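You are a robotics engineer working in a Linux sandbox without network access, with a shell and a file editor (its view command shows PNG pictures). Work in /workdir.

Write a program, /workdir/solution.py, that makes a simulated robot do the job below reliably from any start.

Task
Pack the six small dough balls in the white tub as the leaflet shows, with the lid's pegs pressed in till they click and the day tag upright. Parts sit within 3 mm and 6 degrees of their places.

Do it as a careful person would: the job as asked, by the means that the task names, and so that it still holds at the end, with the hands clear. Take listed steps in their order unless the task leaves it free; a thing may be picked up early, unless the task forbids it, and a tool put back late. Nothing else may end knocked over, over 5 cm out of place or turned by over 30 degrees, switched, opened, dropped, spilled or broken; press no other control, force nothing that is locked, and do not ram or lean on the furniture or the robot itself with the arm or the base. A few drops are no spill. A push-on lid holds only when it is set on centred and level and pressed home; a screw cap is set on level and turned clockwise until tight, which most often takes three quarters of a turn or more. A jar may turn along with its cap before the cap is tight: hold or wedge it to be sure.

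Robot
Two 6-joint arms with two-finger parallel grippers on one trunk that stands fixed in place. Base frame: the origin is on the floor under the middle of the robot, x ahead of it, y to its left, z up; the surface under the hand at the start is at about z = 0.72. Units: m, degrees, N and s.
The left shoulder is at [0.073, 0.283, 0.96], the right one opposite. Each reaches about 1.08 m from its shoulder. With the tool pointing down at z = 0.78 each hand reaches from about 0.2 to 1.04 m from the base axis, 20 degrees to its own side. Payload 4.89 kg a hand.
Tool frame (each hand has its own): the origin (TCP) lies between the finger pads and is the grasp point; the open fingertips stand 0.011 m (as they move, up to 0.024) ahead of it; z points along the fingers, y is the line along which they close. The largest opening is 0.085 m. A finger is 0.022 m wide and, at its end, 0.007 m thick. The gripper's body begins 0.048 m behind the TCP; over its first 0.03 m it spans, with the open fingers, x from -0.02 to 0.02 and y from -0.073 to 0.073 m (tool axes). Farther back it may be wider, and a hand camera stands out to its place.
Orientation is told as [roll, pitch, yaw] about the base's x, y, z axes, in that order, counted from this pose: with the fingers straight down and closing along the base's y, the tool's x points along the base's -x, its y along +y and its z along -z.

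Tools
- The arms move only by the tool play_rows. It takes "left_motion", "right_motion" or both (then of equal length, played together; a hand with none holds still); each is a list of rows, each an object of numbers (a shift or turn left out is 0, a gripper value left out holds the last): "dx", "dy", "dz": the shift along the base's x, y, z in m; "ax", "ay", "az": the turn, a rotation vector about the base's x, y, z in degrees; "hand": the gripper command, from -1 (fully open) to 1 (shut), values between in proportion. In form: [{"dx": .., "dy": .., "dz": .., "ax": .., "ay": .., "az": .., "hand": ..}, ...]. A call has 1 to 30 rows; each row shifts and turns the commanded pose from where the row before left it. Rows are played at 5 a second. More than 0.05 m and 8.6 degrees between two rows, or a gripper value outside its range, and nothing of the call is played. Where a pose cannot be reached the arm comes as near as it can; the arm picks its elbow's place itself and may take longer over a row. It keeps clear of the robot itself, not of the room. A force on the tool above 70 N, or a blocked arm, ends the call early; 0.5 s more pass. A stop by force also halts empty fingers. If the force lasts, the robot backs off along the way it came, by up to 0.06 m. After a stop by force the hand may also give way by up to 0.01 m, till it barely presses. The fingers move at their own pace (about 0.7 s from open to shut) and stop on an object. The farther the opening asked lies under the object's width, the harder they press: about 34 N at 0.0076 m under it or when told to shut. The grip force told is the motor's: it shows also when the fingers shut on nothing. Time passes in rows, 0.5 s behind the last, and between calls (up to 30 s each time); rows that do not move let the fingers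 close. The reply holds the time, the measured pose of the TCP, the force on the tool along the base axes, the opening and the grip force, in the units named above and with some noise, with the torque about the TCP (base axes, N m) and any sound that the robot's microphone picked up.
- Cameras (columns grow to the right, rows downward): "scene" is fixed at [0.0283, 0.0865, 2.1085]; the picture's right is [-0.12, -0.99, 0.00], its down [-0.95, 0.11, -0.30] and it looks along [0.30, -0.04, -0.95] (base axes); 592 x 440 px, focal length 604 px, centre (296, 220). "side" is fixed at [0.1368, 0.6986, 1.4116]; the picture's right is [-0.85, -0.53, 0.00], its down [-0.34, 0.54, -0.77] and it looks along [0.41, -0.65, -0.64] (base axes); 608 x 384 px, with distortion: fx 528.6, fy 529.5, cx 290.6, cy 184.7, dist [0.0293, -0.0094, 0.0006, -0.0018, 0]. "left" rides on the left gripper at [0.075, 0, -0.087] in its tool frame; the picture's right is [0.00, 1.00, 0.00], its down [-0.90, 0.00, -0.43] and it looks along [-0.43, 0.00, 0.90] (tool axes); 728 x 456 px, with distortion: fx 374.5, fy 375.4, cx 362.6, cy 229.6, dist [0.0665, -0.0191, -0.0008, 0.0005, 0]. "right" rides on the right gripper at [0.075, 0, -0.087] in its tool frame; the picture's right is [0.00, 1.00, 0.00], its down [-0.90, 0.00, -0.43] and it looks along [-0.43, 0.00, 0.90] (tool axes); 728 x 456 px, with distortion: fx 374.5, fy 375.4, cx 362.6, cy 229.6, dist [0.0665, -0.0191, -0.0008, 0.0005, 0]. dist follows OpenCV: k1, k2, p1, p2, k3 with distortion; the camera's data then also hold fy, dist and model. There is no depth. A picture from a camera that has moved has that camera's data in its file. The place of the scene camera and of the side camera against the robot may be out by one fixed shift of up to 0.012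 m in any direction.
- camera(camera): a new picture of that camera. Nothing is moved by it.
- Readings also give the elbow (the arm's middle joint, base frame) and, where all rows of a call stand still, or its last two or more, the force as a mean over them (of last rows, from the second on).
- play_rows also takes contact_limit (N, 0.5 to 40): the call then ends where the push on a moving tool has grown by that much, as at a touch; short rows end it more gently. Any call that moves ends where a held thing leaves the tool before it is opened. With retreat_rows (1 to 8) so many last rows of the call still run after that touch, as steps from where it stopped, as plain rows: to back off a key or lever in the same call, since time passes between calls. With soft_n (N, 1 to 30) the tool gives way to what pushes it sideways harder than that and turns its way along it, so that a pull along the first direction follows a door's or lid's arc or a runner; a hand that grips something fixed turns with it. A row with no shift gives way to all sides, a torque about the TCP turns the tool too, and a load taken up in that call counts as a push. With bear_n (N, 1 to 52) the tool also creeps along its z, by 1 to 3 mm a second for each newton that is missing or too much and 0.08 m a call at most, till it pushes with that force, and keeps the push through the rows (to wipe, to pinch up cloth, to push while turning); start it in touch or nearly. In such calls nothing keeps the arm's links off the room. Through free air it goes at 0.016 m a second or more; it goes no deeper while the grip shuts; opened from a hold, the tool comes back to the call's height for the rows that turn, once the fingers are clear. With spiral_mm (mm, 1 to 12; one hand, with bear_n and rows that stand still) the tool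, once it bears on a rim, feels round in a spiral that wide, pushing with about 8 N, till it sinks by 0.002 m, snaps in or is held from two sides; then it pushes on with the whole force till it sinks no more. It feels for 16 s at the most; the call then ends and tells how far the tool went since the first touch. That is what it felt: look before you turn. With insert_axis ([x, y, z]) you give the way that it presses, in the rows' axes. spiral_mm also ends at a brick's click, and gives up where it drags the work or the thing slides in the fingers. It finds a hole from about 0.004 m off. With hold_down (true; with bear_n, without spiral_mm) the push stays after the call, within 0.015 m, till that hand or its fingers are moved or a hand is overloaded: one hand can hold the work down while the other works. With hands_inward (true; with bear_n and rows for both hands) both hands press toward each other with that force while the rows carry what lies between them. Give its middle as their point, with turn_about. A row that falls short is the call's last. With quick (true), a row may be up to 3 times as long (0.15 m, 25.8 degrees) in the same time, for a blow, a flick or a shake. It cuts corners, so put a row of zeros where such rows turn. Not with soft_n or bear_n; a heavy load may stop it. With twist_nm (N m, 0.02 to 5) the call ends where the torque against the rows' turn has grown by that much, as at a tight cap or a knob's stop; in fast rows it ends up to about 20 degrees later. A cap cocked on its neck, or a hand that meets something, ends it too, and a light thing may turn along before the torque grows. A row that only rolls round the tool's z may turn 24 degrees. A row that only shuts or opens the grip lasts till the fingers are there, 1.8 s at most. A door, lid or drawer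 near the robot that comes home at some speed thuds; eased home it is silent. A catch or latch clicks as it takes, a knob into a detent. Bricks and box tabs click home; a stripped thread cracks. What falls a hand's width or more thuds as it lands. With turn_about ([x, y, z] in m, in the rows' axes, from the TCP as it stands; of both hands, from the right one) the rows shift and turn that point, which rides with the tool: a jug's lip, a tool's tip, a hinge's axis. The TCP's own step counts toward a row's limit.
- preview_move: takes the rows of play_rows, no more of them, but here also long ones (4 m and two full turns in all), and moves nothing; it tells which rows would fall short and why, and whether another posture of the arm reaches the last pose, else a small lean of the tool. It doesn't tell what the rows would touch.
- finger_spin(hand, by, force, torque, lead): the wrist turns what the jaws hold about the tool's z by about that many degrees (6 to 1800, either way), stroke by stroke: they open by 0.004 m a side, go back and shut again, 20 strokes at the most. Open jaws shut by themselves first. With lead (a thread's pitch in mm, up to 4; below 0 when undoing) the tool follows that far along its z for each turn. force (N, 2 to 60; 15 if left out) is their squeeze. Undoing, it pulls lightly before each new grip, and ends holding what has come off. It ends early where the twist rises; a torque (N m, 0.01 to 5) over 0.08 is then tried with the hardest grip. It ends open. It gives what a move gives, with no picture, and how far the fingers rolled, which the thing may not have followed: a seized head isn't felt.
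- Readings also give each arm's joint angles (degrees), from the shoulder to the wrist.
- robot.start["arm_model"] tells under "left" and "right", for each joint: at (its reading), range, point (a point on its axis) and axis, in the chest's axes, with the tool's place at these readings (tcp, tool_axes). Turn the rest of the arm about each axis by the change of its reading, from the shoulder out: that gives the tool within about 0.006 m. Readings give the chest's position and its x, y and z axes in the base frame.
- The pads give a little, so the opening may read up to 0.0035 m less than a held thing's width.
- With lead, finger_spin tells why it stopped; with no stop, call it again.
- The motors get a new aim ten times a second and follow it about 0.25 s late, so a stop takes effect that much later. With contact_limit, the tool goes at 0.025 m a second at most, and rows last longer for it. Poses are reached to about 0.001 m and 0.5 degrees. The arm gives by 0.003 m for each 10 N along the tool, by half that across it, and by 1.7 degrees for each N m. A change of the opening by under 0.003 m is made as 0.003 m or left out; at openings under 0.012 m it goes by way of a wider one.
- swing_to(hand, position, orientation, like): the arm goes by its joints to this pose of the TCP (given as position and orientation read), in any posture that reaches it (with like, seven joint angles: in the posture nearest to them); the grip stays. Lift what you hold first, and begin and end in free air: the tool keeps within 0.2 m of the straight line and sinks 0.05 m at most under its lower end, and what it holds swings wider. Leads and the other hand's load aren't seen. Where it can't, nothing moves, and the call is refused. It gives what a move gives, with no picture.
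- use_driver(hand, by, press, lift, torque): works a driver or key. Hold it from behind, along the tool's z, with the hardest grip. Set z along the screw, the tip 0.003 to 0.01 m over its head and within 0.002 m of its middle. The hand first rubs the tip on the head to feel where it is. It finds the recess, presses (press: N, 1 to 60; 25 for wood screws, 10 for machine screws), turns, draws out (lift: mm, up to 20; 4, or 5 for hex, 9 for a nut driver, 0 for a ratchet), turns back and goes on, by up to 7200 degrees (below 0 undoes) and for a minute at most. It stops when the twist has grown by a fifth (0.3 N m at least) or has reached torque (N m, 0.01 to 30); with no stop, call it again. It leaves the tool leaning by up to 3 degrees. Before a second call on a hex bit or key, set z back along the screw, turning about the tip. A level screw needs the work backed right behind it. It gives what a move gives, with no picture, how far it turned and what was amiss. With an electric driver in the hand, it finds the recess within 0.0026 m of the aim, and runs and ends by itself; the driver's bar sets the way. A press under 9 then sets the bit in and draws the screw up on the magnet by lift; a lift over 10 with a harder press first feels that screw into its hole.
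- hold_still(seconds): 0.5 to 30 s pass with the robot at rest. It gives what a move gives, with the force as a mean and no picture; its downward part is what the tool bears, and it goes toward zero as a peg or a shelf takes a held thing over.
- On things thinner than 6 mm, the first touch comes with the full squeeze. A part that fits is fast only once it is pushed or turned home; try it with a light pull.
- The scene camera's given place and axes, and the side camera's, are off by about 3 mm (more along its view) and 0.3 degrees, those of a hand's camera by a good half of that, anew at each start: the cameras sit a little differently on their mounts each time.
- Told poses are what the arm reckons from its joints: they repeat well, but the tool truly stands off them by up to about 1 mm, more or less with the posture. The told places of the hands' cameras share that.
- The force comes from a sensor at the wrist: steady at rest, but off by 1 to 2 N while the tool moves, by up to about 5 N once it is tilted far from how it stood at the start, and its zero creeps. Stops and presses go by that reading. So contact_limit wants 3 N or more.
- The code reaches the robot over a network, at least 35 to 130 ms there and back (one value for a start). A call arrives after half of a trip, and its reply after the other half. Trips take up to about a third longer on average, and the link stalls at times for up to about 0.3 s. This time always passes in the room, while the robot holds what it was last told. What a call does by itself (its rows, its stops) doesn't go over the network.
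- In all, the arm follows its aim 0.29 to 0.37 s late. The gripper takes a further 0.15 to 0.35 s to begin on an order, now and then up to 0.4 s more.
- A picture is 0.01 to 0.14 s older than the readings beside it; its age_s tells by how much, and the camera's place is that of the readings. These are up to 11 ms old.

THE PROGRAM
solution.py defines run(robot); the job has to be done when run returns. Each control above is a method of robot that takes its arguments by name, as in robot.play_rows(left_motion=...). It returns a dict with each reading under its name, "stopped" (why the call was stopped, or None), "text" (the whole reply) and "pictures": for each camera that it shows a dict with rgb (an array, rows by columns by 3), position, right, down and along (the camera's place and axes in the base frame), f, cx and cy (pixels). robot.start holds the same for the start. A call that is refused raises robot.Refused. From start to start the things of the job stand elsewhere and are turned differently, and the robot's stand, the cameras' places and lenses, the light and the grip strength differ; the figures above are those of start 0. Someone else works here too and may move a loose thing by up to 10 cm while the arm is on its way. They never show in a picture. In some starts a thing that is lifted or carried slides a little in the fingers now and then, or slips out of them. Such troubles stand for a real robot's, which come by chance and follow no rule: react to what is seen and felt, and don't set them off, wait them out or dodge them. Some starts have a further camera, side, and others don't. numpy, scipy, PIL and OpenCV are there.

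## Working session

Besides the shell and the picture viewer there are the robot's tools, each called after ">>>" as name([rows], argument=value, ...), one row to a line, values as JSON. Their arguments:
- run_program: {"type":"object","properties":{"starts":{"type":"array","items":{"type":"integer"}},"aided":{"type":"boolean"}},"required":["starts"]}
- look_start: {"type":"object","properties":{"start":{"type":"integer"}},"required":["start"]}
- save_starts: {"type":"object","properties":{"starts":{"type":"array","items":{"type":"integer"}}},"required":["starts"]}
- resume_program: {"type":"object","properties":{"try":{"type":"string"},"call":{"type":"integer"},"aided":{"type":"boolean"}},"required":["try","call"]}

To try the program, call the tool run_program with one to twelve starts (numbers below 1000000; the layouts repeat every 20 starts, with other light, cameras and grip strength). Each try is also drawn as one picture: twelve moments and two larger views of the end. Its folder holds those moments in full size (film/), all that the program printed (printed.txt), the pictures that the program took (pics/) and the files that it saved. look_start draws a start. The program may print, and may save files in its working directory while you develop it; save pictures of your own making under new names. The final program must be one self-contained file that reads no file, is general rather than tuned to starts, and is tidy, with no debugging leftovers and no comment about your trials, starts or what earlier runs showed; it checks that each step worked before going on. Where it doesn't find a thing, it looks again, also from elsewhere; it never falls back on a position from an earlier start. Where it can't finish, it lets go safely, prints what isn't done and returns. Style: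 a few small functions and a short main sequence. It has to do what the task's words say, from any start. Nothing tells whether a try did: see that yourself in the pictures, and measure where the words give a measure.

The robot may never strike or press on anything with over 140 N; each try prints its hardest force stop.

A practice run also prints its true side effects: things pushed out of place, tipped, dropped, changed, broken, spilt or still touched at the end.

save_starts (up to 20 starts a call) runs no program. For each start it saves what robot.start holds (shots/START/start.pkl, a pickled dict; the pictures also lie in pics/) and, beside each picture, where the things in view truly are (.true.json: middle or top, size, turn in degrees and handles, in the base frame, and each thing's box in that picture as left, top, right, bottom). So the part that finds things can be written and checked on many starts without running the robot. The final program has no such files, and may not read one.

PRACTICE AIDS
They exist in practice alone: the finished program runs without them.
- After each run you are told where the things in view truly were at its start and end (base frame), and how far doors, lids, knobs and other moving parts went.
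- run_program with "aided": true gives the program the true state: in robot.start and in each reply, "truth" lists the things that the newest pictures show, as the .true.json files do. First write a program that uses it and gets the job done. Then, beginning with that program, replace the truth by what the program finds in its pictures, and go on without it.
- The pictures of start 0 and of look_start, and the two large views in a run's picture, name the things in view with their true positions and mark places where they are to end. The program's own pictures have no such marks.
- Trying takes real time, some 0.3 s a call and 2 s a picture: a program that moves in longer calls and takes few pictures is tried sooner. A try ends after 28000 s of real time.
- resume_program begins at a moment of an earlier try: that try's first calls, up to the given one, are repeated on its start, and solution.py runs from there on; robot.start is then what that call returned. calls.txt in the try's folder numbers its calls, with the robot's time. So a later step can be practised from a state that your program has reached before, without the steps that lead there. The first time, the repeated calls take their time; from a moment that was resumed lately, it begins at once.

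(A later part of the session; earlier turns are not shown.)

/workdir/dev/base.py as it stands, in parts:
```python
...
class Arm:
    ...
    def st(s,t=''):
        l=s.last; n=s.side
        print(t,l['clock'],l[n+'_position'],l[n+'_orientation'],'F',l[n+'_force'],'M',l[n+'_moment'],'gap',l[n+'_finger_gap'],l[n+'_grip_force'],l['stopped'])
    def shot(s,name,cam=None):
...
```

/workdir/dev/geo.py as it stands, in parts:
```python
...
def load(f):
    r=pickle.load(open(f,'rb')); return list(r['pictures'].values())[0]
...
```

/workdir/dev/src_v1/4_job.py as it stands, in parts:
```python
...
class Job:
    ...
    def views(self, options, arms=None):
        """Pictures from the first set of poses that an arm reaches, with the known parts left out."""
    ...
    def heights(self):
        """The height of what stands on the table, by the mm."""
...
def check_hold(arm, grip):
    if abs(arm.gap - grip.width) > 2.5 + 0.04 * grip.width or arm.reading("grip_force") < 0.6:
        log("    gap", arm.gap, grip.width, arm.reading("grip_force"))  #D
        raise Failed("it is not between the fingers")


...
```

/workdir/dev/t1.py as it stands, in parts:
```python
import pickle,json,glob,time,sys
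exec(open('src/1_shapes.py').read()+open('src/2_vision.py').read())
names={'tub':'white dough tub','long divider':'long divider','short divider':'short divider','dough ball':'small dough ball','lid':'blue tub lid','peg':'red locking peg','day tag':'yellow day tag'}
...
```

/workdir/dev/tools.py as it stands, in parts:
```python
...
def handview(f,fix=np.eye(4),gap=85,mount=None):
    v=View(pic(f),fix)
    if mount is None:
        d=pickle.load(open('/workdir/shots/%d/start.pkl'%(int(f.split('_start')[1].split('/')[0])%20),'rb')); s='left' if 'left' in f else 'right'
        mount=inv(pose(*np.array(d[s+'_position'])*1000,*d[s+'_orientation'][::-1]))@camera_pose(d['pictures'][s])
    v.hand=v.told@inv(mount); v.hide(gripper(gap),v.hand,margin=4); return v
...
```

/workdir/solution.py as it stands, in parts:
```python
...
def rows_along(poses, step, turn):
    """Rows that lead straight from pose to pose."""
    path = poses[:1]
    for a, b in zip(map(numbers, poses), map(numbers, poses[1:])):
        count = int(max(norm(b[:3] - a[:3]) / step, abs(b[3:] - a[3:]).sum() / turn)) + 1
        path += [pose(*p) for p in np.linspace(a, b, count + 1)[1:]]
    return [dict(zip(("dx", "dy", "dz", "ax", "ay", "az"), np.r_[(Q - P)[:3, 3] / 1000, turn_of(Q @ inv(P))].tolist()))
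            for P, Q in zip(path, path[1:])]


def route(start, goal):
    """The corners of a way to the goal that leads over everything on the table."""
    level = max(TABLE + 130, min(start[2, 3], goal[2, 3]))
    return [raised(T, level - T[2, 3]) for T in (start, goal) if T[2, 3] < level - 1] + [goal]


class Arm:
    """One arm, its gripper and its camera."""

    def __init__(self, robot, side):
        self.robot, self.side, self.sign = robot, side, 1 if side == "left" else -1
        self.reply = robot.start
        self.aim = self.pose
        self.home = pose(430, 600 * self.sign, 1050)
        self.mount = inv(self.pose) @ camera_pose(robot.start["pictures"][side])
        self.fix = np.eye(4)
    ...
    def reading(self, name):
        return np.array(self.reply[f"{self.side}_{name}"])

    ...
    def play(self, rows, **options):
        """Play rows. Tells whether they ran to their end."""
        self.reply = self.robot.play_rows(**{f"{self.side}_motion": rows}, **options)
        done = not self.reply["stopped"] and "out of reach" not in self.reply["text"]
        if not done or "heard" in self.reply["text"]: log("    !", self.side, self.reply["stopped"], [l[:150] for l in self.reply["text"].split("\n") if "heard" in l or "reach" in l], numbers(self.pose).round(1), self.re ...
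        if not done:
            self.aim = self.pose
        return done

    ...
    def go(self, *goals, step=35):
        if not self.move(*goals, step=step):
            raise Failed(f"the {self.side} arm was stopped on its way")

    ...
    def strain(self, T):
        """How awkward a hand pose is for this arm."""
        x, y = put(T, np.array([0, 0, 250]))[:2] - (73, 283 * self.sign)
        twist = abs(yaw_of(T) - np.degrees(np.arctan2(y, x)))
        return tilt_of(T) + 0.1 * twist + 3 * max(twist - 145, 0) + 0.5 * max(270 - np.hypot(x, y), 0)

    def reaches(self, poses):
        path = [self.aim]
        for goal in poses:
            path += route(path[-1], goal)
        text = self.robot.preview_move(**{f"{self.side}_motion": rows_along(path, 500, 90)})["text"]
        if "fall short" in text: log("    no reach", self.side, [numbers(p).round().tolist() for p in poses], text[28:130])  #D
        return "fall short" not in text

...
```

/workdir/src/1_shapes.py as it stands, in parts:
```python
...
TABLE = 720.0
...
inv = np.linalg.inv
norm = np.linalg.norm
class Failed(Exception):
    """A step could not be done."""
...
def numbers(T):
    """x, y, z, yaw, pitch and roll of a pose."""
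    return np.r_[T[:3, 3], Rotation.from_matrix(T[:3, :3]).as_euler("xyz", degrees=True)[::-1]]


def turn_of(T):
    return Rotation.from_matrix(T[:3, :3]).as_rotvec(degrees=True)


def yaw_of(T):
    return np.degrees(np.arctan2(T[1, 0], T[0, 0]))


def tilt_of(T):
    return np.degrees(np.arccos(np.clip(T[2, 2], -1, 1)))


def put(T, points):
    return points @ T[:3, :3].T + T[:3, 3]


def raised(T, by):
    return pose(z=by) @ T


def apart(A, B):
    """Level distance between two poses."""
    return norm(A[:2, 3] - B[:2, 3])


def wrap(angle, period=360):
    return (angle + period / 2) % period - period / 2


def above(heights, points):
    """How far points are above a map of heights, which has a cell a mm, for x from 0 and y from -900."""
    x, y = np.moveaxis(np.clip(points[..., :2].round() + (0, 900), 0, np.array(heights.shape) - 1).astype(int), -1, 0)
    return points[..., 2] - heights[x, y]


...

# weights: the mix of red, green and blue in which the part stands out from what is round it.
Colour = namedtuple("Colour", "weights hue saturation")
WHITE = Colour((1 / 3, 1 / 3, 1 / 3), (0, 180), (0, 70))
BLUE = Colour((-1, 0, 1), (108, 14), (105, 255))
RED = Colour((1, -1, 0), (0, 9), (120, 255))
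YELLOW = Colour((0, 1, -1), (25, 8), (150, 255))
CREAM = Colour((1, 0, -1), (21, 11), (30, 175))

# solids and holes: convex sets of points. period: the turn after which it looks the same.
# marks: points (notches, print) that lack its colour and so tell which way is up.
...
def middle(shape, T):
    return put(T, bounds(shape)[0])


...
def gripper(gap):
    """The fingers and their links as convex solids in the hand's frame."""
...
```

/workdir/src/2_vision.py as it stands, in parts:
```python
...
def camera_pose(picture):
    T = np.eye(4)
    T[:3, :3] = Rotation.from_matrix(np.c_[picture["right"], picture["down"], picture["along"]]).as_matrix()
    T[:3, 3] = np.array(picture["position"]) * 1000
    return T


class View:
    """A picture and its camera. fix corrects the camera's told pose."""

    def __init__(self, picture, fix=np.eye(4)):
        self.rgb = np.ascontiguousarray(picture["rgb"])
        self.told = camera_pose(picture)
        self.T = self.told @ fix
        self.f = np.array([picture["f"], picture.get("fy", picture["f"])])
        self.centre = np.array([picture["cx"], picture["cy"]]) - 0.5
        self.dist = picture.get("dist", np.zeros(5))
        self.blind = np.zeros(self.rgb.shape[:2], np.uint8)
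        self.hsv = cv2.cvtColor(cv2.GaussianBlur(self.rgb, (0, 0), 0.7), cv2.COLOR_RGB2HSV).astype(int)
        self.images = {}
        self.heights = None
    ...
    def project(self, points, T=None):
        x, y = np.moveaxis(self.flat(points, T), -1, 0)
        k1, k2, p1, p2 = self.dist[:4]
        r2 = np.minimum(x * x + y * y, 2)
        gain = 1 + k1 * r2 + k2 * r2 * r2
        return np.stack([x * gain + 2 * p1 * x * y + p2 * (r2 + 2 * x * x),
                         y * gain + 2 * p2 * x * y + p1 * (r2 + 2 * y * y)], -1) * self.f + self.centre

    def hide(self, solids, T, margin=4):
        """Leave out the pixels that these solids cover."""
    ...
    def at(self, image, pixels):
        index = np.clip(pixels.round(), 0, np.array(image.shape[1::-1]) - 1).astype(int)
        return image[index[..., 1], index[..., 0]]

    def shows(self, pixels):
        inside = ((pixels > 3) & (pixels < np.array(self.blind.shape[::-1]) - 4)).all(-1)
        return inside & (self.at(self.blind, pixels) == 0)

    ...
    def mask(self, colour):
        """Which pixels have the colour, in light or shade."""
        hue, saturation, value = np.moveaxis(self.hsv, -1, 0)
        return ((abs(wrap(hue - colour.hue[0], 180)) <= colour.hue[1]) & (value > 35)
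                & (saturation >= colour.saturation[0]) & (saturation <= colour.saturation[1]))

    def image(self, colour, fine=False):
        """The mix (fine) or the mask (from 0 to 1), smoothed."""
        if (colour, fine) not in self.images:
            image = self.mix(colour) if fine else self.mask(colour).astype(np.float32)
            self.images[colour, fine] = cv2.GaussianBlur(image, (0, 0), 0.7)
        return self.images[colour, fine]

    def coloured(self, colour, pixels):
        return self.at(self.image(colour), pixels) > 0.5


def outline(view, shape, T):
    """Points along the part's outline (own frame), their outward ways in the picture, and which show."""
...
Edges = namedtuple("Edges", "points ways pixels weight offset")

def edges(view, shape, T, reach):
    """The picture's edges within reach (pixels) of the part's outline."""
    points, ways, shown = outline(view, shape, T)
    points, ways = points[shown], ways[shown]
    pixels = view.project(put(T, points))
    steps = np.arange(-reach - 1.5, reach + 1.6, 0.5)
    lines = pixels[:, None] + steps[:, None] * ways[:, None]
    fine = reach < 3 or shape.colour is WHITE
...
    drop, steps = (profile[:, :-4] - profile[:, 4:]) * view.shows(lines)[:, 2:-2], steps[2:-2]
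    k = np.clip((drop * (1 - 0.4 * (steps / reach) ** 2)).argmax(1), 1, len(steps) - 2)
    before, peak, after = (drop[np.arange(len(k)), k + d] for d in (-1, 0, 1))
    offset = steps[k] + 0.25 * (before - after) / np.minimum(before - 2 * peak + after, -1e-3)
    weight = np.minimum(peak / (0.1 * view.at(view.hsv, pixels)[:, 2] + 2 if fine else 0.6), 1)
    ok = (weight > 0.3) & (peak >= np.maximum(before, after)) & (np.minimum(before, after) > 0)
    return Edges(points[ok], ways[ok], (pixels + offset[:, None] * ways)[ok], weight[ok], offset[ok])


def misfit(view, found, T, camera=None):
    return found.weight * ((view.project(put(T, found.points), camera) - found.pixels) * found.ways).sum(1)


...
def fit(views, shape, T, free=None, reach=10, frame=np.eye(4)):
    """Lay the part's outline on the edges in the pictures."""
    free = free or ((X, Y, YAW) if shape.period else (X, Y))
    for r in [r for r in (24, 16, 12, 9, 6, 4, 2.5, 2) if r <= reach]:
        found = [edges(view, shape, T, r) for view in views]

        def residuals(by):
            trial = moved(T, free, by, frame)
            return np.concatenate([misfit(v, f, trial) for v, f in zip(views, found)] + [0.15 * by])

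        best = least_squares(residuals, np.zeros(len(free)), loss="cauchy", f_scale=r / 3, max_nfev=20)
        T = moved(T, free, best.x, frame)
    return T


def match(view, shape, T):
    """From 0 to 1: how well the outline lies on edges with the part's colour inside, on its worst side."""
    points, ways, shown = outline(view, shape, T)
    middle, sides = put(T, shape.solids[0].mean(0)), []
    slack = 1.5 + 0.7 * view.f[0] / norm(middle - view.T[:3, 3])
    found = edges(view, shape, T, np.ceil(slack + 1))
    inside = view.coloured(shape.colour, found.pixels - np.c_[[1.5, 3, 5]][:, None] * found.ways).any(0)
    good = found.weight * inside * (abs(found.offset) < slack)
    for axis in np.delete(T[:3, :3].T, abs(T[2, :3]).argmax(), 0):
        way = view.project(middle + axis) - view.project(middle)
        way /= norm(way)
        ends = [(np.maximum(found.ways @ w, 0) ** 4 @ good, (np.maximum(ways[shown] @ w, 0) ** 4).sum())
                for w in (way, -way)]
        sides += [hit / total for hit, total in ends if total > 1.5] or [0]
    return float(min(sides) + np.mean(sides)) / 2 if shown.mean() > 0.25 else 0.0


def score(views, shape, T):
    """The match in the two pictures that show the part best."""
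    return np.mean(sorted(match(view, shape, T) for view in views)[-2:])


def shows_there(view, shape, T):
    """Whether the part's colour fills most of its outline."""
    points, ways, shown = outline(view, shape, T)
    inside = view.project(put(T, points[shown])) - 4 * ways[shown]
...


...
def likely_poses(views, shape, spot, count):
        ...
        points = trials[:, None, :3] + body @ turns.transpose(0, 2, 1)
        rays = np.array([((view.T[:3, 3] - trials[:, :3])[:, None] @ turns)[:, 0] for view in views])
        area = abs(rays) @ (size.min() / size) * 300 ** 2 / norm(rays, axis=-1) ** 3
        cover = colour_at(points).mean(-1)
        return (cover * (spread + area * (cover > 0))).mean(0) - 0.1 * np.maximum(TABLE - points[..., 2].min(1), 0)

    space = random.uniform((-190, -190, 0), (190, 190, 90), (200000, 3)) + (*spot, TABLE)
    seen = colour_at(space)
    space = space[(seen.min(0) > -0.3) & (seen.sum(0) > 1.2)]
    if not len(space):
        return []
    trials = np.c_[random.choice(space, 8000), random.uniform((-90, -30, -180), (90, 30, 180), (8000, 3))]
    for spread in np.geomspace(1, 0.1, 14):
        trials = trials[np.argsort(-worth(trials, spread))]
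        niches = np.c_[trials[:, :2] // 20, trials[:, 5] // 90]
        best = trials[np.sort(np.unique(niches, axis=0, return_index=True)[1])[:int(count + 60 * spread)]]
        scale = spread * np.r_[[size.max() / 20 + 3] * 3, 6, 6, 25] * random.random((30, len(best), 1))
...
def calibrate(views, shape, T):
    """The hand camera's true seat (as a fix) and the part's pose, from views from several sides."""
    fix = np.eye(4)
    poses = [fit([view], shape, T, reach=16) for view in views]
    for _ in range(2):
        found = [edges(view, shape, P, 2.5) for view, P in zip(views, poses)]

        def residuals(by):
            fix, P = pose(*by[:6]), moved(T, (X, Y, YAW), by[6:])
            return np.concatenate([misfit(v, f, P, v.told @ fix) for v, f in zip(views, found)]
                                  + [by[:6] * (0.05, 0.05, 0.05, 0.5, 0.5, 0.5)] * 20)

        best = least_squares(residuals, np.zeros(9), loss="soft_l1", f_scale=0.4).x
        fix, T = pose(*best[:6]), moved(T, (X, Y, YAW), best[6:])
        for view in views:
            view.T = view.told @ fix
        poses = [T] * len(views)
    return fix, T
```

```bash
cd /workdir && grep -n -B3 -A2 "left the tool" runs/007_start1/printed.txt | cut -c1-210 | head -70; sed -n '/STEP lid/,$p' runs/007_start1/printed.txt | grep -v candidates | cut -c1-170; df -h . | tail -1
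```

```text
57-    lowered [662.  224.3 756.8  38.3   0.1  -0.2] [-0.1 -0.2 -0.7] [0.3 0.1 0.3]
58-  gripped 45.199999999999996 23.9
59-  in hand before lift gap 45.2 true offset in hand [0.3 0.6 0. ] tilt 0
60:    ! left stopped in row 1 (left hand): the held thing left the tool; the commanded pose is now the measured one [] [662.  225.2 761.8  38.3   0.2  -0.2] [ 0.   0.2 -0.9] 46.5
61-  in hand over the tub gap 46.5 true offset in hand [-0.3  0.3 -1.8] tilt 0
62-  tub [-0.02  0.58 -0.13] 0.77
--
126-    lowered [505.4 255.1 757.   38.1   0.1  -0.1] [ 0.2  0.3 -0.5] [-0.1 -0.4 -0.2]
127-  gripped 46.0 3.7
128-  in hand before lift gap 46.0 true offset in hand [-0.8  0.8  0. ] tilt 0
129:    ! left stopped in row 7 (left hand): the held thing left the tool; the commanded pose is now the measured one ['heard: thud'] [569.7 139.8 848.8  38.    0.1   0.1] [ 0.2 -0.1 -0.2] 44.5
130-FAILED the left arm was stopped on its way [570. 140. 849.  38.   0.   0.]
131-  now [('small dough ball', [0.539, 0.182, 0.741], 81.0, 0), ('small dough ball', [0.722, -0.01, 0.741], 129.0, 0), ('small dough ball', [0.64, -0.073, 0.741], 179.0, 0), ('small dough ball', [0.714, -0.081
STEP lid 513.3
  inspect lid [ 638.4 -320.5  719.9 -178.7   -0.    -0.4] [0.89, 0.83] | true-seen [-0.5  0.6 -3.4] yaw -0 tilt 0
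  last look [0.   0.14 0.   0.02 0.   0.  ] 0.76 | true-seen [-0.4  0.3 -3.5] yaw -0 tilt 0
    lowered [ 637.8 -320.1  758.5    1.2    0.3    0.2] [-0.6  0.2  0.2] [0.5 0.2 0.4]
  gripped 16.0 35.3
  in hand before lift gap 16.0 true offset in hand [-0.3  0.  -3.5] tilt 0
  in hand over the tub gap 16.0 true offset in hand [-0.4  0.4 -3.4] tilt 0
  seen in hand [-1.2 -0.   0.6  0.  -0.3  0. ] [-0.1 -1.   0.6] [0.0, 0.45]
    lowered [676.5 -77.9 803.4  83.    0.2   0.2] [-0.1  0.4  0.9] [-0.3 -0.1  2.7]
  inspect lid [676.7 -77.6 764.8 -97.    0.1  -0.5] [0.87, 0.9] | true-seen [-0.9 -0.3 -3.3] yaw -0 tilt 0
  SITS [-0.   0.1 -0.2 -0.   0.1 -0.5] 0.88
STEP peg 569.2
  inspect peg [ 457.5 -316.2  724.6  -96.9    0.4    3.5] [0.75, 0.9] | true-seen [-0.5  0.2  0.7] yaw -0 tilt 0
  last look [-1.9  -0.19  0.   -0.    0.    0.  ] 0.72 | true-seen [0.4 0.2 0.2] yaw -0 tilt 0
    lowered [ 455.2 -316.3  767.3   -7.2    0.1    0.4] [-0.4 -0.1 -0.7] [0.6 0.4 0.4]
  gripped 17.5 34.8
  in hand before lift gap 17.5 true offset in hand [0.4 0.2 0.2] tilt 0
  in hand over the tub gap 17.5 true offset in hand [-0.4 -0.  -0.2] tilt 0
  tub [ 0.08 -0.39  0.05] 0.77
  seen in hand [-1.1 -0.   0.2  0.  -2.4 -0. ] [ 0.6 -0.1  0.2] [0.35, 0.31]
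    ! right stopped in row 8 (right hand): the force on the tool changed by as much as was asked; the commanded pose now lies on the row's line, as far along as the tool 
    lowered [690.3  45.8 806.8  -7.2   0.2   0.4] [-0.4  0.3  5.4] [0.1 0.  0. ]
    press 806.8 [-0.1  0.2  2.7]
    press 806.8 [-1.1 -0.9  6.7]
    press 806.7 [-2.1 -1.2 10.3]
    press 806.2 [-2.8 -1.8 13.6]
    ! right None ['heard: snap'] [690.5  45.9 802.2  -7.2   0.1   0.4] [-2.  -1.2 11.4] 17.5
    press 802.2 [-2.  -1.2 11.4]
  inspect peg [691.8  46.2 759.8 -96.9   0.9   1.7] [0.69, 0.87] | true-seen [-0.3 -0.   0.4] yaw -0 tilt 0
  SITS [-0.8  0.6 -0.2  0.   0.9  1.7] 0.78
STEP peg 623.0
  inspect peg [ 456.8 -272.8  724.8  -96.9    1.1    3.2] [0.82, 0.86] | true-seen [-0.9 -0.   0.5] yaw -0 tilt 0
  last look [-1.22 -0.41  0.   -0.    0.    0.  ] 0.77 | true-seen [-0.6  0.   0.2] yaw -0 tilt 0
    lowered [ 455.2 -273.2  768.    -6.7    0.    -0.2] [-0.4 -0.2  0. ] [0.7 0.5 0.2]
  gripped 17.5 35.0
  in hand before lift gap 17.5 true offset in hand [-0.6  0.1  0.2] tilt 0
  in hand over the tub gap 17.5 true offset in hand [-0.4 -0.2 -0.1] tilt 0
  tub [-0.17  0.61 -0.19] 0.7
  seen in hand [-3.1 -0.   1.5  0.  -2.6 -0. ] [-1.1  0.1  1.5] [0.28, 0.23]
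    ! right stopped in row 8 (right hand): the force on the tool changed by as much as was asked; the commanded pose now lies on the row's line, as far along as the tool 
    lowered [ 662.  -200.7  807.4   -7.2   -0.3    0.2] [ 0.8 -0.1  5.4] [0.3 0.4 0.8]
    press 807.4 [0.3 0.4 3. ]
    press 807.4 [-0.7  0.   7.4]
    press 807.1 [-2.1 -0.3 11.8]
    press 806.2 [-2.8 -0.9 15.1]
    ! right None ['heard: snap'] [ 662.3 -200.5  802.3   -7.2   -0.3    0.2] [-1.6 -0.7 10.5] 17.5
    press 802.3 [-1.6 -0.7 10.5]
  inspect peg [ 663.3 -200.3  759.   -97.1    0.8    2.4] [0.72, 0.87] | true-seen [-0.7  0.4  0.2] yaw 0 tilt 0
  SITS [-0.5  1.7 -1.   0.   0.8  2.4] 0.79
STEP day tag 685.8
  inspect day tag [ 456.6 -370.1  724.9  -89.6   -0.1    0.4] [0.7, 0.77] | true-seen [-0.4  0.   0.1] yaw 1 tilt 0
  last look [ 0.06 -0.27  0.   -0.    0.    0.  ] 0.98 | true-seen [-0.3  0.1  0. ] yaw 1 tilt 0
    lowered [ 453.  -370.1  775.8    0.6   -0.1    0.1] [0.7 0.1 0.8] [0.3 0.6 0.3]
  gripped 40.0 34.4
  in hand before lift gap 40.0 true offset in hand [-0.4 -0.1 -0. ] tilt 0
  in hand over the tub gap 40.0 true offset in hand [ 0.  -0.1 -0.4] tilt 0
  tub [ 0.13 -0.27  0.29] 0.7
  seen in hand [-1.9 -0.   1.6  0.  -1.1 -0. ] [-1.   0.1  1.7] [0.68, 0.58]
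    lowered [586.2 -67.1 780.9  -6.8   0.    0. ] [ 0.6 -0.3  1.9] [-0.6 -0.6  3.7]
  inspect day tag [594.1 -67.5 730.4 -96.7   0.7   6.2] [0.84, 0.86] | true-seen [-2.6  0.5 -0.3] yaw -0 tilt 0
  SITS [-0.3  5.2  1.4  0.1  0.7  6.2] 0.85
/dev/vda        252G  1.9G   80G   3% /
```

```bash
cd /workdir && grep -h "gripped 4[3-9]" runs/00[2-8]*/printed.txt | tr '\n' ';'; echo; grep -n "def grip" -A10 runs/007_start1/solution.py | head -30; grep -n "DOUGH_BALL = " -A2 runs/007_start1/solution.py; sed -n 52,135p runs/007_start1/printed.txt | grep -E "inspect dough|SITS|seen in hand|over the tub|lowered" | cut -c1-150
```

```text
  gripped 45.199999999999996 23.9;  gripped 46.5 3.8;  gripped 46.0 3.1;  gripped 46.0 3.4;  gripped 46.5 4.2;  gripped 46.0 3.7;  gripped 46.0 3.6;  gripped 46.4 3.2;  gripped 46.4 2.6;  gripped 46.4 3.7;  gripped 46.1 3.2;  gripped 46.4 3.7;
108:def gripper(gap):
109-    """The fingers and their links as convex solids in the hand's frame."""
110-    tip, h = -fingertip(gap), gap / 2
111-    solids = [box(11, (h, h + 7), (tip, tip + 38)), box(8, (h, h + 13), (tip + 6, tip + 38)),
112-              np.vstack([box(15, (h, h + 14), (tip + 39, tip + 39)),
113-                         box(12, (h + 32, h + 32), (tip + 44, tip + 44)), box(20, (6, 73), (60, 70))])]
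114-    return solids + [s * (1, -1, 1) for s in solids]
115-
116-
117-# ---------------------------------------------------------------- seeing
118-
--
404:    def grip(self, opening):
405-        if opening != self.opening:
406-            self.opening = opening
407-            self.play([{"hand": float(np.clip(1 - opening / 42.65, -1, 1))}])
408-
409-    def park(self):
410-        if self.aim is not self.home:
411-            self.move(raised(self.aim, np.clip(self.home[2, 3] - self.aim[2, 3], 0, 120)))
412-            self.move(self.home)
413-
414-    def look(self):
--
430:def grips(tip, width, openings, yaws=(0,), leans=(0,)):
431-    return [Grip(pose(*tip, yaw, lean) @ pose(z=fingertip(width)), width, *openings)
432-            for lean in leans for yaw in yaws]
433-
434-
435-# rest: its height where it is laid out. sunk: how much of it its holder or seat hides.
440:DOUGH_BALL = Part(BALL, 4, -1, 50, 4, grips((0, 0, 11.2), 46, (66, 45, 54), yaws=(45,)))
441-TUB_LID = Part(LID, 0, -1, 12, 10, grips((0, 0, 14), 16, (30, 0, 28)))
442-LOCKING_PEG = Part(PEG, 5, 15, 20, 8, grips((0, 0, 18.7), 18, (32, 0, 28), yaws=(0, 45, 90)))
  inspect dough ball [662.2 224.7 722.1 -96.6   0.    0. ] [0.38, 0.92] | true-seen [-1.2  0.3  1.9] yaw -0 tilt 0
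    lowered [662.  224.3 756.8  38.3   0.1  -0.2] [-0.1 -0.2 -0.7] [0.3 0.1 0.3]
  in hand over the tub gap 46.5 true offset in hand [-0.3  0.3 -1.8] tilt 0
  seen in hand [ 0.6  0.  -1.7  0.   0.  -0. ] [ 0.5  0.4 -1.7] [0.28]
    lowered [ 704.1 -152.9  758.1   38.3    0.1    0.1] [-0.8  0.6  2.2] [0.9 0.  0.8]
  inspect dough ball [ 704.7 -153.   721.5  -96.8    0.     0. ] [0.18, 0.61] | true-seen [-0.7  1.   2.5] yaw -0 tilt 0
  SITS [-0.2 -0.5 -2.5 -0.   0.   0. ] 0.4
  inspect dough ball [647.1 146.1 722.7 -96.8   0.    0. ] [0.61, 0.83] | true-seen [-1.1 -0.1  1.3] yaw -0 tilt 0
    lowered [647.5 146.1 757.1  38.3  -0.1  -0.1] [ 0.3  0.1 -0.4] [ 0.3 -0.3  0.9]
  in hand over the tub gap 46.0 true offset in hand [ 0.2  0.7 -0.3] tilt 0
  seen in hand [-0.9 -0.   0.6 -0.   0.   0. ] [-0.7 -0.6  0.6] [0.35]
    lowered [ 631.6 -144.5  758.1   38.3    0.1    0. ] [-0.3 -0.   1. ] [-0.1 -0.5 -0.2]
  inspect dough ball [ 631.1 -144.9  721.9  -96.7    0.     0. ] [0.16, 0.74] | true-seen [-0.1  0.9  2.1] yaw -0 tilt 0
  SITS [ 0.4 -0.5 -2.1 -0.   0.   0. ] 0.45
  inspect dough ball [568.6 161.1 722.3 -96.7   0.    0. ] [0.65, 0.89] | true-seen [-0.6 -0.1  1.7] yaw -0 tilt 0
    lowered [567.8 160.7 756.6  38.3   0.    0. ] [-0.6 -0.2 -0.9] [-0.4  0.   0.2]
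  in hand over the tub gap 46.0 true offset in hand [ 0.4  0.9 -0.4] tilt 0
  seen in hand [-1.  -0.   1.4 -0.   0.  -0. ] [-0.8 -0.6  1.4] [0.39]
    lowered [713.2 -81.7 757.3  38.2   0.    0. ] [-0.   0.4  1. ] [ 0.1 -0.3  0.1]
  inspect dough ball [714.4 -81.7 721.7 -96.8   0.    0. ] [0.14, 0.33] | true-seen [-0.4  0.7  2.3] yaw -0 tilt 0
  SITS [-0.1  0.7 -2.3  0.   0.   0. ] 0.23
  inspect dough ball [583.8 239.6 722.5 -96.8   0.    0. ] [0.63, 0.86] | true-seen [-0.8  0.4  1.5] yaw -0 tilt 0
    lowered [583.  240.  756.9  38.3  -0.1   0.1] [-0.3  0.2 -0.6] [-0.9 -0.2  0.1]
  in hand over the tub gap 46.0 true offset in hand [ 0.5  0.9 -0. ] tilt 0
  seen in hand [-0.4 -0.   0.1 -0.   0.  -0. ] [-0.3 -0.2  0.1] [0.35]
    lowered [640.4 -73.9 757.7  38.3  -0.1  -0. ] [ 0.  -0.9  1. ] [-0.5  0.1  1.8]
  inspect dough ball [640.4 -74.  721.9 -96.8   0.    0. ] [0.14, 0.38] | true-seen [-0.4  1.   2.1] yaw -0 tilt 0
  SITS [ 0.9  0.2 -2.1  0.   0.   0. ] 0.26
  inspect dough ball [490.  175.9 722.3 -96.8   0.    0. ] [0.73, 0.9] | true-seen [-1.   0.1  1.7] yaw -0 tilt 0
    lowered [490.  175.9 756.5  38.3  -0.1  -0. ] [ 0.  -0.2 -1. ] [ 0.   0.4 -0.4]
  in hand over the tub gap 46.0 true offset in hand [-0.3  0.8 -0.8] tilt 0
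  seen in hand [-1.  -0.   0.9  0.   0.   0. ] [-0.8 -0.6  0.9] [0.31]
    lowered [722.7 -10.3 757.5  38.3  -0.1  -0. ] [0.3 0.1 1.2] [-0.1 -0.1  1. ]
  inspect dough ball [722.8 -10.4 721.8 -96.9   0.    0. ] [0.13, 0.36] | true-seen [-0.8  0.4  2.2] yaw -0 tilt 0
  SITS [-0.3  0.6 -2.2  0.   0.   0. ] 0.25
  inspect dough ball [505.  254.9 722.6 -96.9   0.    0. ] [0.61, 0.88] | true-seen [-1.   0.1  1.4] yaw -0 tilt 0
    lowered [505.4 255.1 757.   38.1   0.1  -0.1] [ 0.2  0.3 -0.5] [-0.1 -0.4 -0.2]
  inspect dough ball [539.7 181.2 722.8 -96.9   0.    0. ] [0.7, 0.9] | true-seen [-0.7  0.8  1.2] yaw -0 tilt 0
```

```bash
cd /workdir && python - <<'E'
s=open('src/1_shapes.py').read()
s=s.replace('''# weights: the mix of red, green and blue in which the part stands out from what is round it.
Colour = namedtuple("Colour", "weights hue saturation")
WHITE = Colour((1 / 3, 1 / 3, 1 / 3), (0, 180), (0, 70))
BLUE = Colour((-1, 0, 1), (108, 14), (105, 255))
RED = Colour((1, -1, 0), (0, 9), (120, 255))
YELLOW = Colour((0, 1, -1), (25, 8), (150, 255))
CREAM = Colour((1, 0, -1), (21, 11), (30, 175))
''','''# weights: the mix of red, green and blue in which the part stands out from what is round it.
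# hue: its middle and spread. pale: whether glare takes the colour away.
Colour = namedtuple("Colour", "weights hue saturation pale")
WHITE = Colour((1 / 3, 1 / 3, 1 / 3), (0, 180), (0, 70), True)
CREAM = Colour((1, 0, -1), (23, 12), (30, 175), True)
BLUE = Colour((-1, 0, 1), (108, 14), (95, 255), False)
RED = Colour((1, -1, 0), (0, 9), (120, 255), False)
YELLOW = Colour((0, 1, -1), (26, 7), (120, 255), False)
''')
open('src/1_shapes.py','w').write(s)

s=open('src/2_vision.py').read()
s=s.replace('''    """A picture and its camera. fix corrects the camera's told pose."""

    def __init__(self, picture, fix=np.eye(4)):
        self.rgb = np.ascontiguousarray(picture["rgb"])
''','''    """A picture and its camera. fix corrects the camera's told pose, gains its colour cast."""

    def __init__(self, picture, fix=np.eye(4), gains=1):
        self.rgb = np.minimum(np.array(picture["rgb"], float, order="C") * gains, 255).round().astype(np.uint8)
''')
s=s.replace('''        return ((abs(wrap(hue - colour.hue[0], 180)) <= colour.hue[1]) & (value > 35)
                & (saturation >= colour.saturation[0]) & (saturation <= colour.saturation[1]))
''','''        least = colour.saturation[0] * np.minimum((262 - value) / 25 if colour.pale else 1, 1)
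        return ((abs(wrap(hue - colour.hue[0], 180)) <= colour.hue[1]) & (value > 35)
                & (saturation >= least) & (saturation <= colour.saturation[1]))
''')
a=s.index('def edges('); b=s.index('def misfit(')
s=s[:a]+'''def edges(view, shape, T, reach, fine):
    """The picture's edges within reach (pixels) of the part's outline; where there is none, the weight is 0."""
    points, ways, shown = outline(view, shape, T)
    points, ways = points[shown], ways[shown]
    pixels = view.project(put(T, points))
    steps = np.arange(-reach - 1.5, reach + 1.6, 0.5)
    lines = pixels[:, None] + steps[:, None] * ways[:, None]
    profile = map_coordinates(view.image(shape.colour, fine), [lines[..., 1], lines[..., 0]], order=1, mode="nearest")
    drop, steps = (profile[:, :-4] - profile[:, 4:]) * view.shows(lines)[:, 2:-2], steps[2:-2]
    k = np.clip((drop * (1 - 0.4 * (steps / reach) ** 2)).argmax(1), 1, len(steps) - 2)
    before, peak, after = (drop[np.arange(len(k)), k + d] for d in (-1, 0, 1))
    offset = steps[k] + np.clip(0.25 * (before - after) / np.minimum(before - 2 * peak + after, -1e-3), -0.5, 0.5)
    weight = np.minimum(peak / (0.1 * view.at(view.hsv, pixels)[:, 2] + 2 if fine else 0.6), 1)
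    weight *= (weight > 0.3) & (peak >= np.maximum(before, after)) & (np.minimum(before, after) > 0)
    return Edges(points, ways, pixels + offset[:, None] * ways, weight, offset)


'''+s[b:]
s=s.replace("found = [edges(view, shape, T, r) for view in views]","found = [edges(view, shape, T, r, r < 3 or shape.colour.pale) for view in views]")
s=s.replace("found = [edges(view, shape, P, 2.5) for view","found = [edges(view, shape, P, 2.5, True) for view")
a=s.index('def match('); b=s.index('def score(')
s=s[:a]+'''def match(view, shape, T):
    """From 0 to 1: how well the outline lies on edges with the part's colour inside, on its worst side."""
    centre, sides = put(T, shape.solids[0].mean(0)), []
    slack = 1.2 + 0.6 * view.f[0] / norm(centre - view.T[:3, 3])
    found = [edges(view, shape, T, np.ceil(slack + 1), fine) for fine in (True, shape.colour is WHITE)]
    points, ways = found[0][:2]
    inside = view.project(put(T, points)) - np.c_[[1.5, 3, 5]][:, None] * ways
    good = np.max([f.weight * (abs(f.offset) < slack) for f in found], 0) * view.coloured(shape.colour, inside).any(0)
    for axis in np.delete(T[:3, :3].T, abs(T[2, :3]).argmax(), 0):
        way = view.project(centre + axis) - view.project(centre)
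        facing = [np.maximum(ways @ w / norm(w), 0) ** 4 for w in (way, -way)]
        sides += [share @ good / share.sum() for share in facing if share.sum() > 1.5] or [0]
    return float(min(sides) + np.mean(sides)) / 2 if outline(view, shape, T)[2].mean() > 0.25 else 0.0


'''+s[b:]
s=s.replace('''    """Whether the part's colour fills most of its outline."""''','''    """The share of the part's outline that has its colour inside."""''')
s=s.replace("return view.coloured(shape.colour, inside).sum() >= 0.5 * len(inside)","return (view.coloured(shape.colour, inside).sum() + 1) / (len(inside) + 1)")
s=s.replace("view.project(put(T, points[shown])) - 4 * ways[shown]","view.project(put(T, points[shown])) - 3 * ways[shown]")
s=s.replace('def shows_there(','def filled(')
s=s.replace('''    space = space[(seen.min(0) > -0.3) & (seen.sum(0) > 1.2)]''','''    space = space[(seen.min(0) > -0.3) & (seen.sum(0) > 1.2) & (above(views[0].heights, space) > -5)]''')
s=s.rstrip('\n')+'''


def white_gains(views, T):
    """The gains that make the inside of the tub white."""
    floor = put(T, np.array(list(itertools.product(range(-100, 101, 5), range(-65, 66, 5), [4]))))
    colours = np.vstack([v.at(v.rgb, pixels[v.shows(pixels)]) for v in views for pixels in [v.project(floor)]])
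    colours = colours[(colours.max(1) <= max(245, colours.max(1).min())) & (colours.min(1) > 0)]
    white = np.median(colours / colours.mean(1, keepdims=True), 0)
    return white.max() / white


'''
open('src/2_vision.py','w').write(s)
E
cat > src/3_arm.py <<'E'
# ---------------------------------------------------------------- moving

def rows_along(poses, step, turn):
    """Rows that lead straight from pose to pose."""
    path = poses[:1]
    for a, b in zip(map(numbers, poses), map(numbers, poses[1:])):
        count = int(max(norm(b[:3] - a[:3]) / step, abs(b[3:] - a[3:]).sum() / turn)) + 1
        path += [pose(*p) for p in np.linspace(a, b, count + 1)[1:]]
    return [dict(zip(("dx", "dy", "dz", "ax", "ay", "az"), np.r_[(Q - P)[:3, 3] / 1000, turn_of(Q @ inv(P))].tolist()))
            for P, Q in zip(path, path[1:])]


def route(start, goal):
    """The corners of a way to the goal that leads over everything on the table."""
    level = max(TABLE + 130, min(start[2, 3], goal[2, 3]))
    return [raised(T, level - T[2, 3]) for T in (start, goal) if T[2, 3] < level - 1] + [goal]


# What a hand holds: the part, the grip, the part's pose in the hand, and where it can be set down again.
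Load = namedtuple("Load", "part grip held origin")


class Arm:
    """One arm, its gripper and its camera."""

    def __init__(self, robot, side):
        self.robot, self.side, self.sign = robot, side, 1 if side == "left" else -1
        self.reply = robot.start
        self.home = pose(430, 600 * self.sign, 1050)
        self.mount = inv(self.pose) @ camera_pose(robot.start["pictures"][side])
        self.fix, self.gains = np.eye(4), 1
        self.opening, self.load = 85, None

    def reading(self, name):
        return np.array(self.reply[f"{self.side}_{name}"])

    @property
    def pose(self):
        return pose(*self.reading("position") * 1000, *self.reading("orientation")[::-1])

    @property
    def gap(self):
        return float(self.reading("finger_gap")) * 1000

    def play(self, rows, **options):
        """Play rows. Tells whether they ran to their end."""
        self.reply = self.robot.play_rows(**{f"{self.side}_motion": rows}, **options)
        if self.reply["stopped"] or "heard" in self.reply["text"] or "out of reach" in self.reply["text"]: log("    !", self.side, str(self.reply["stopped"])[11:70], [l[:100] for l in self.reply["text"].split("\n") if "heard" in l or "reach" in l], six(self.pose), self.reading("force"), round(self.gap, 1))  #D
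        return not self.reply["stopped"] and "out of reach" not in self.reply["text"]

    def move(self, *goals, step=35, **options):
        """Go straight through these poses. Tells whether the hand arrived."""
        rows = rows_along([self.pose, *goals], step, 8) + [{}]
        return all(self.play(rows[i:i + 30], **options) for i in range(0, len(rows), 30))

    def go(self, *goals, step=35):
        arrived = self.move(*goals, step=step)
        self.check_hold()
        if not arrived:
            raise Failed(f"the {self.side} arm was stopped on its way")

    def travel(self, goal):
        self.go(*route(self.pose, goal))

    def feel(self, way, touch):
        """Go through poses, the first in free air, till the force touch is felt. Returns the distance left."""
        self.go(way[0], step=12)
        self.move(*way, step=3, contact_limit=touch)
        log("    felt", six(self.pose), (self.pose - way[-1])[:3, 3].round(1), self.reading("force"))  #D
        self.check_hold()
        return norm((self.pose - way[-1])[:3, 3])

    def strain(self, T):
        """How awkward a hand pose is for this arm."""
        x, y = put(T, np.array([0, 0, 250]))[:2] - (73, 283 * self.sign)
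        twist = abs(yaw_of(T) - np.degrees(np.arctan2(y, x)))
        return tilt_of(T) + 0.1 * twist + 3 * max(twist - 145, 0) + 0.5 * max(270 - np.hypot(x, y), 0)

    def reaches(self, poses):
        path = [self.pose]
        for goal in poses:
            path += route(path[-1], goal)
        text = self.robot.preview_move(**{f"{self.side}_motion": rows_along(path, 500, 90)})["text"]
        if "fall short" in text: log("    no reach", self.side, [six(p, 0) for p in poses], text[28:110])  #D
        return "fall short" not in text

    def park(self):
        if apart(self.pose, self.home) > 10:
            self.move(raised(self.pose, np.clip(self.home[2, 3] - self.pose[2, 3], 0, 120)))
            self.move(self.home)

    def grip(self, opening):
        if opening != self.opening:
            self.opening = opening
            rows = [{"hand": float(np.clip(1 - opening / 42.65, -1, 1))}, {}, {}]
            if not self.play(rows):
                self.play(rows)

    def holds(self):
        width = self.load.grip.width
        return abs(self.gap - width) < 2 + 0.06 * width and self.gap > self.opening + 0.3

    def check_hold(self):
        if self.load and not self.holds():
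            raise Failed("it is not between the fingers")

    def look(self, at_load=False):
        """A picture, with the fingers and, unless it is looked at, their load left out."""
        reply = self.robot.camera(camera=self.side)
        view = View(reply["pictures"][self.side], self.fix, self.gains)
        note(view, reply, self)  #D
        view.hand = view.told @ inv(self.mount)
        view.hide(gripper(self.gap), view.hand, margin=7)
        if self.load and not at_load:
            view.hide(self.load.part.shape.solids, view.hand @ self.load.held, margin=8)
        return view


E
cat > src/5_debug.py <<'E'


import pickle, warnings, zlib, copy
warnings.simplefilter("ignore")
np.set_printoptions(suppress=True, precision=2, linewidth=200, legacy="1.25")
TRUTH = []
def log(*a):
    with open("log.txt", "a") as f: print(*a, file=f)
def six(T, n=1):
    v = numbers(T).round(n)
    return "[" + " ".join(f"{a:g}" for a in v + 0.0) + "]"
COUNT = [0]
def note(view, reply, arm):
    TRUTH[:] = reply.get("truth", [])
    COUNT[0] += 1
    view.meta = dict(n=COUNT[0], side=arm.side, gains=arm.gains, truth=list(TRUTH), gap=arm.gap)
def slim(a):
    if isinstance(a, View):
        d = {k: v for k, v in a.__dict__.items() if k not in ("rgb", "hsv", "images", "blind", "heights")}
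        d["blind"] = zlib.compress(a.blind.tobytes())
        d["heights"] = None if a.heights is None else zlib.compress(a.heights.tobytes(), 1)
        return ("view", d)
    if isinstance(a, Shape): return ("shape", a.name, a.sunk)
    if isinstance(a, list): return [slim(b) for b in a]
    return a
def rec(kind, *args):
    with open("rec.pkl", "ab") as f: pickle.dump((kind, slim(list(args))), f)
def nearest(shape, T):
    c = middle(shape, T); key = {"tub": "dough tub"}.get(shape.name, shape.name)
    ts = [t for t in TRUTH if key in t["name"]]
    return (min(ts, key=lambda t: norm(np.array(t["centre"]) * 1000 - c)), c) if ts else (None, c)
def truth(shape, T):
    t, c = nearest(shape, T)
    return "" if t is None else f"| true-seen {(np.array(t['centre']) * 1000 - c).round(1)} tilt {t['tilt']}"
def inhand(arm, shape, held):
    t, c = nearest(shape, arm.pose @ held)
    return "" if t is None else f"| true in hand {((np.array(t['centre']) * 1000 - c) @ arm.pose[:3, :3]).round(1)} tilt {t['tilt']}"
E
```

```text
(no output)
```

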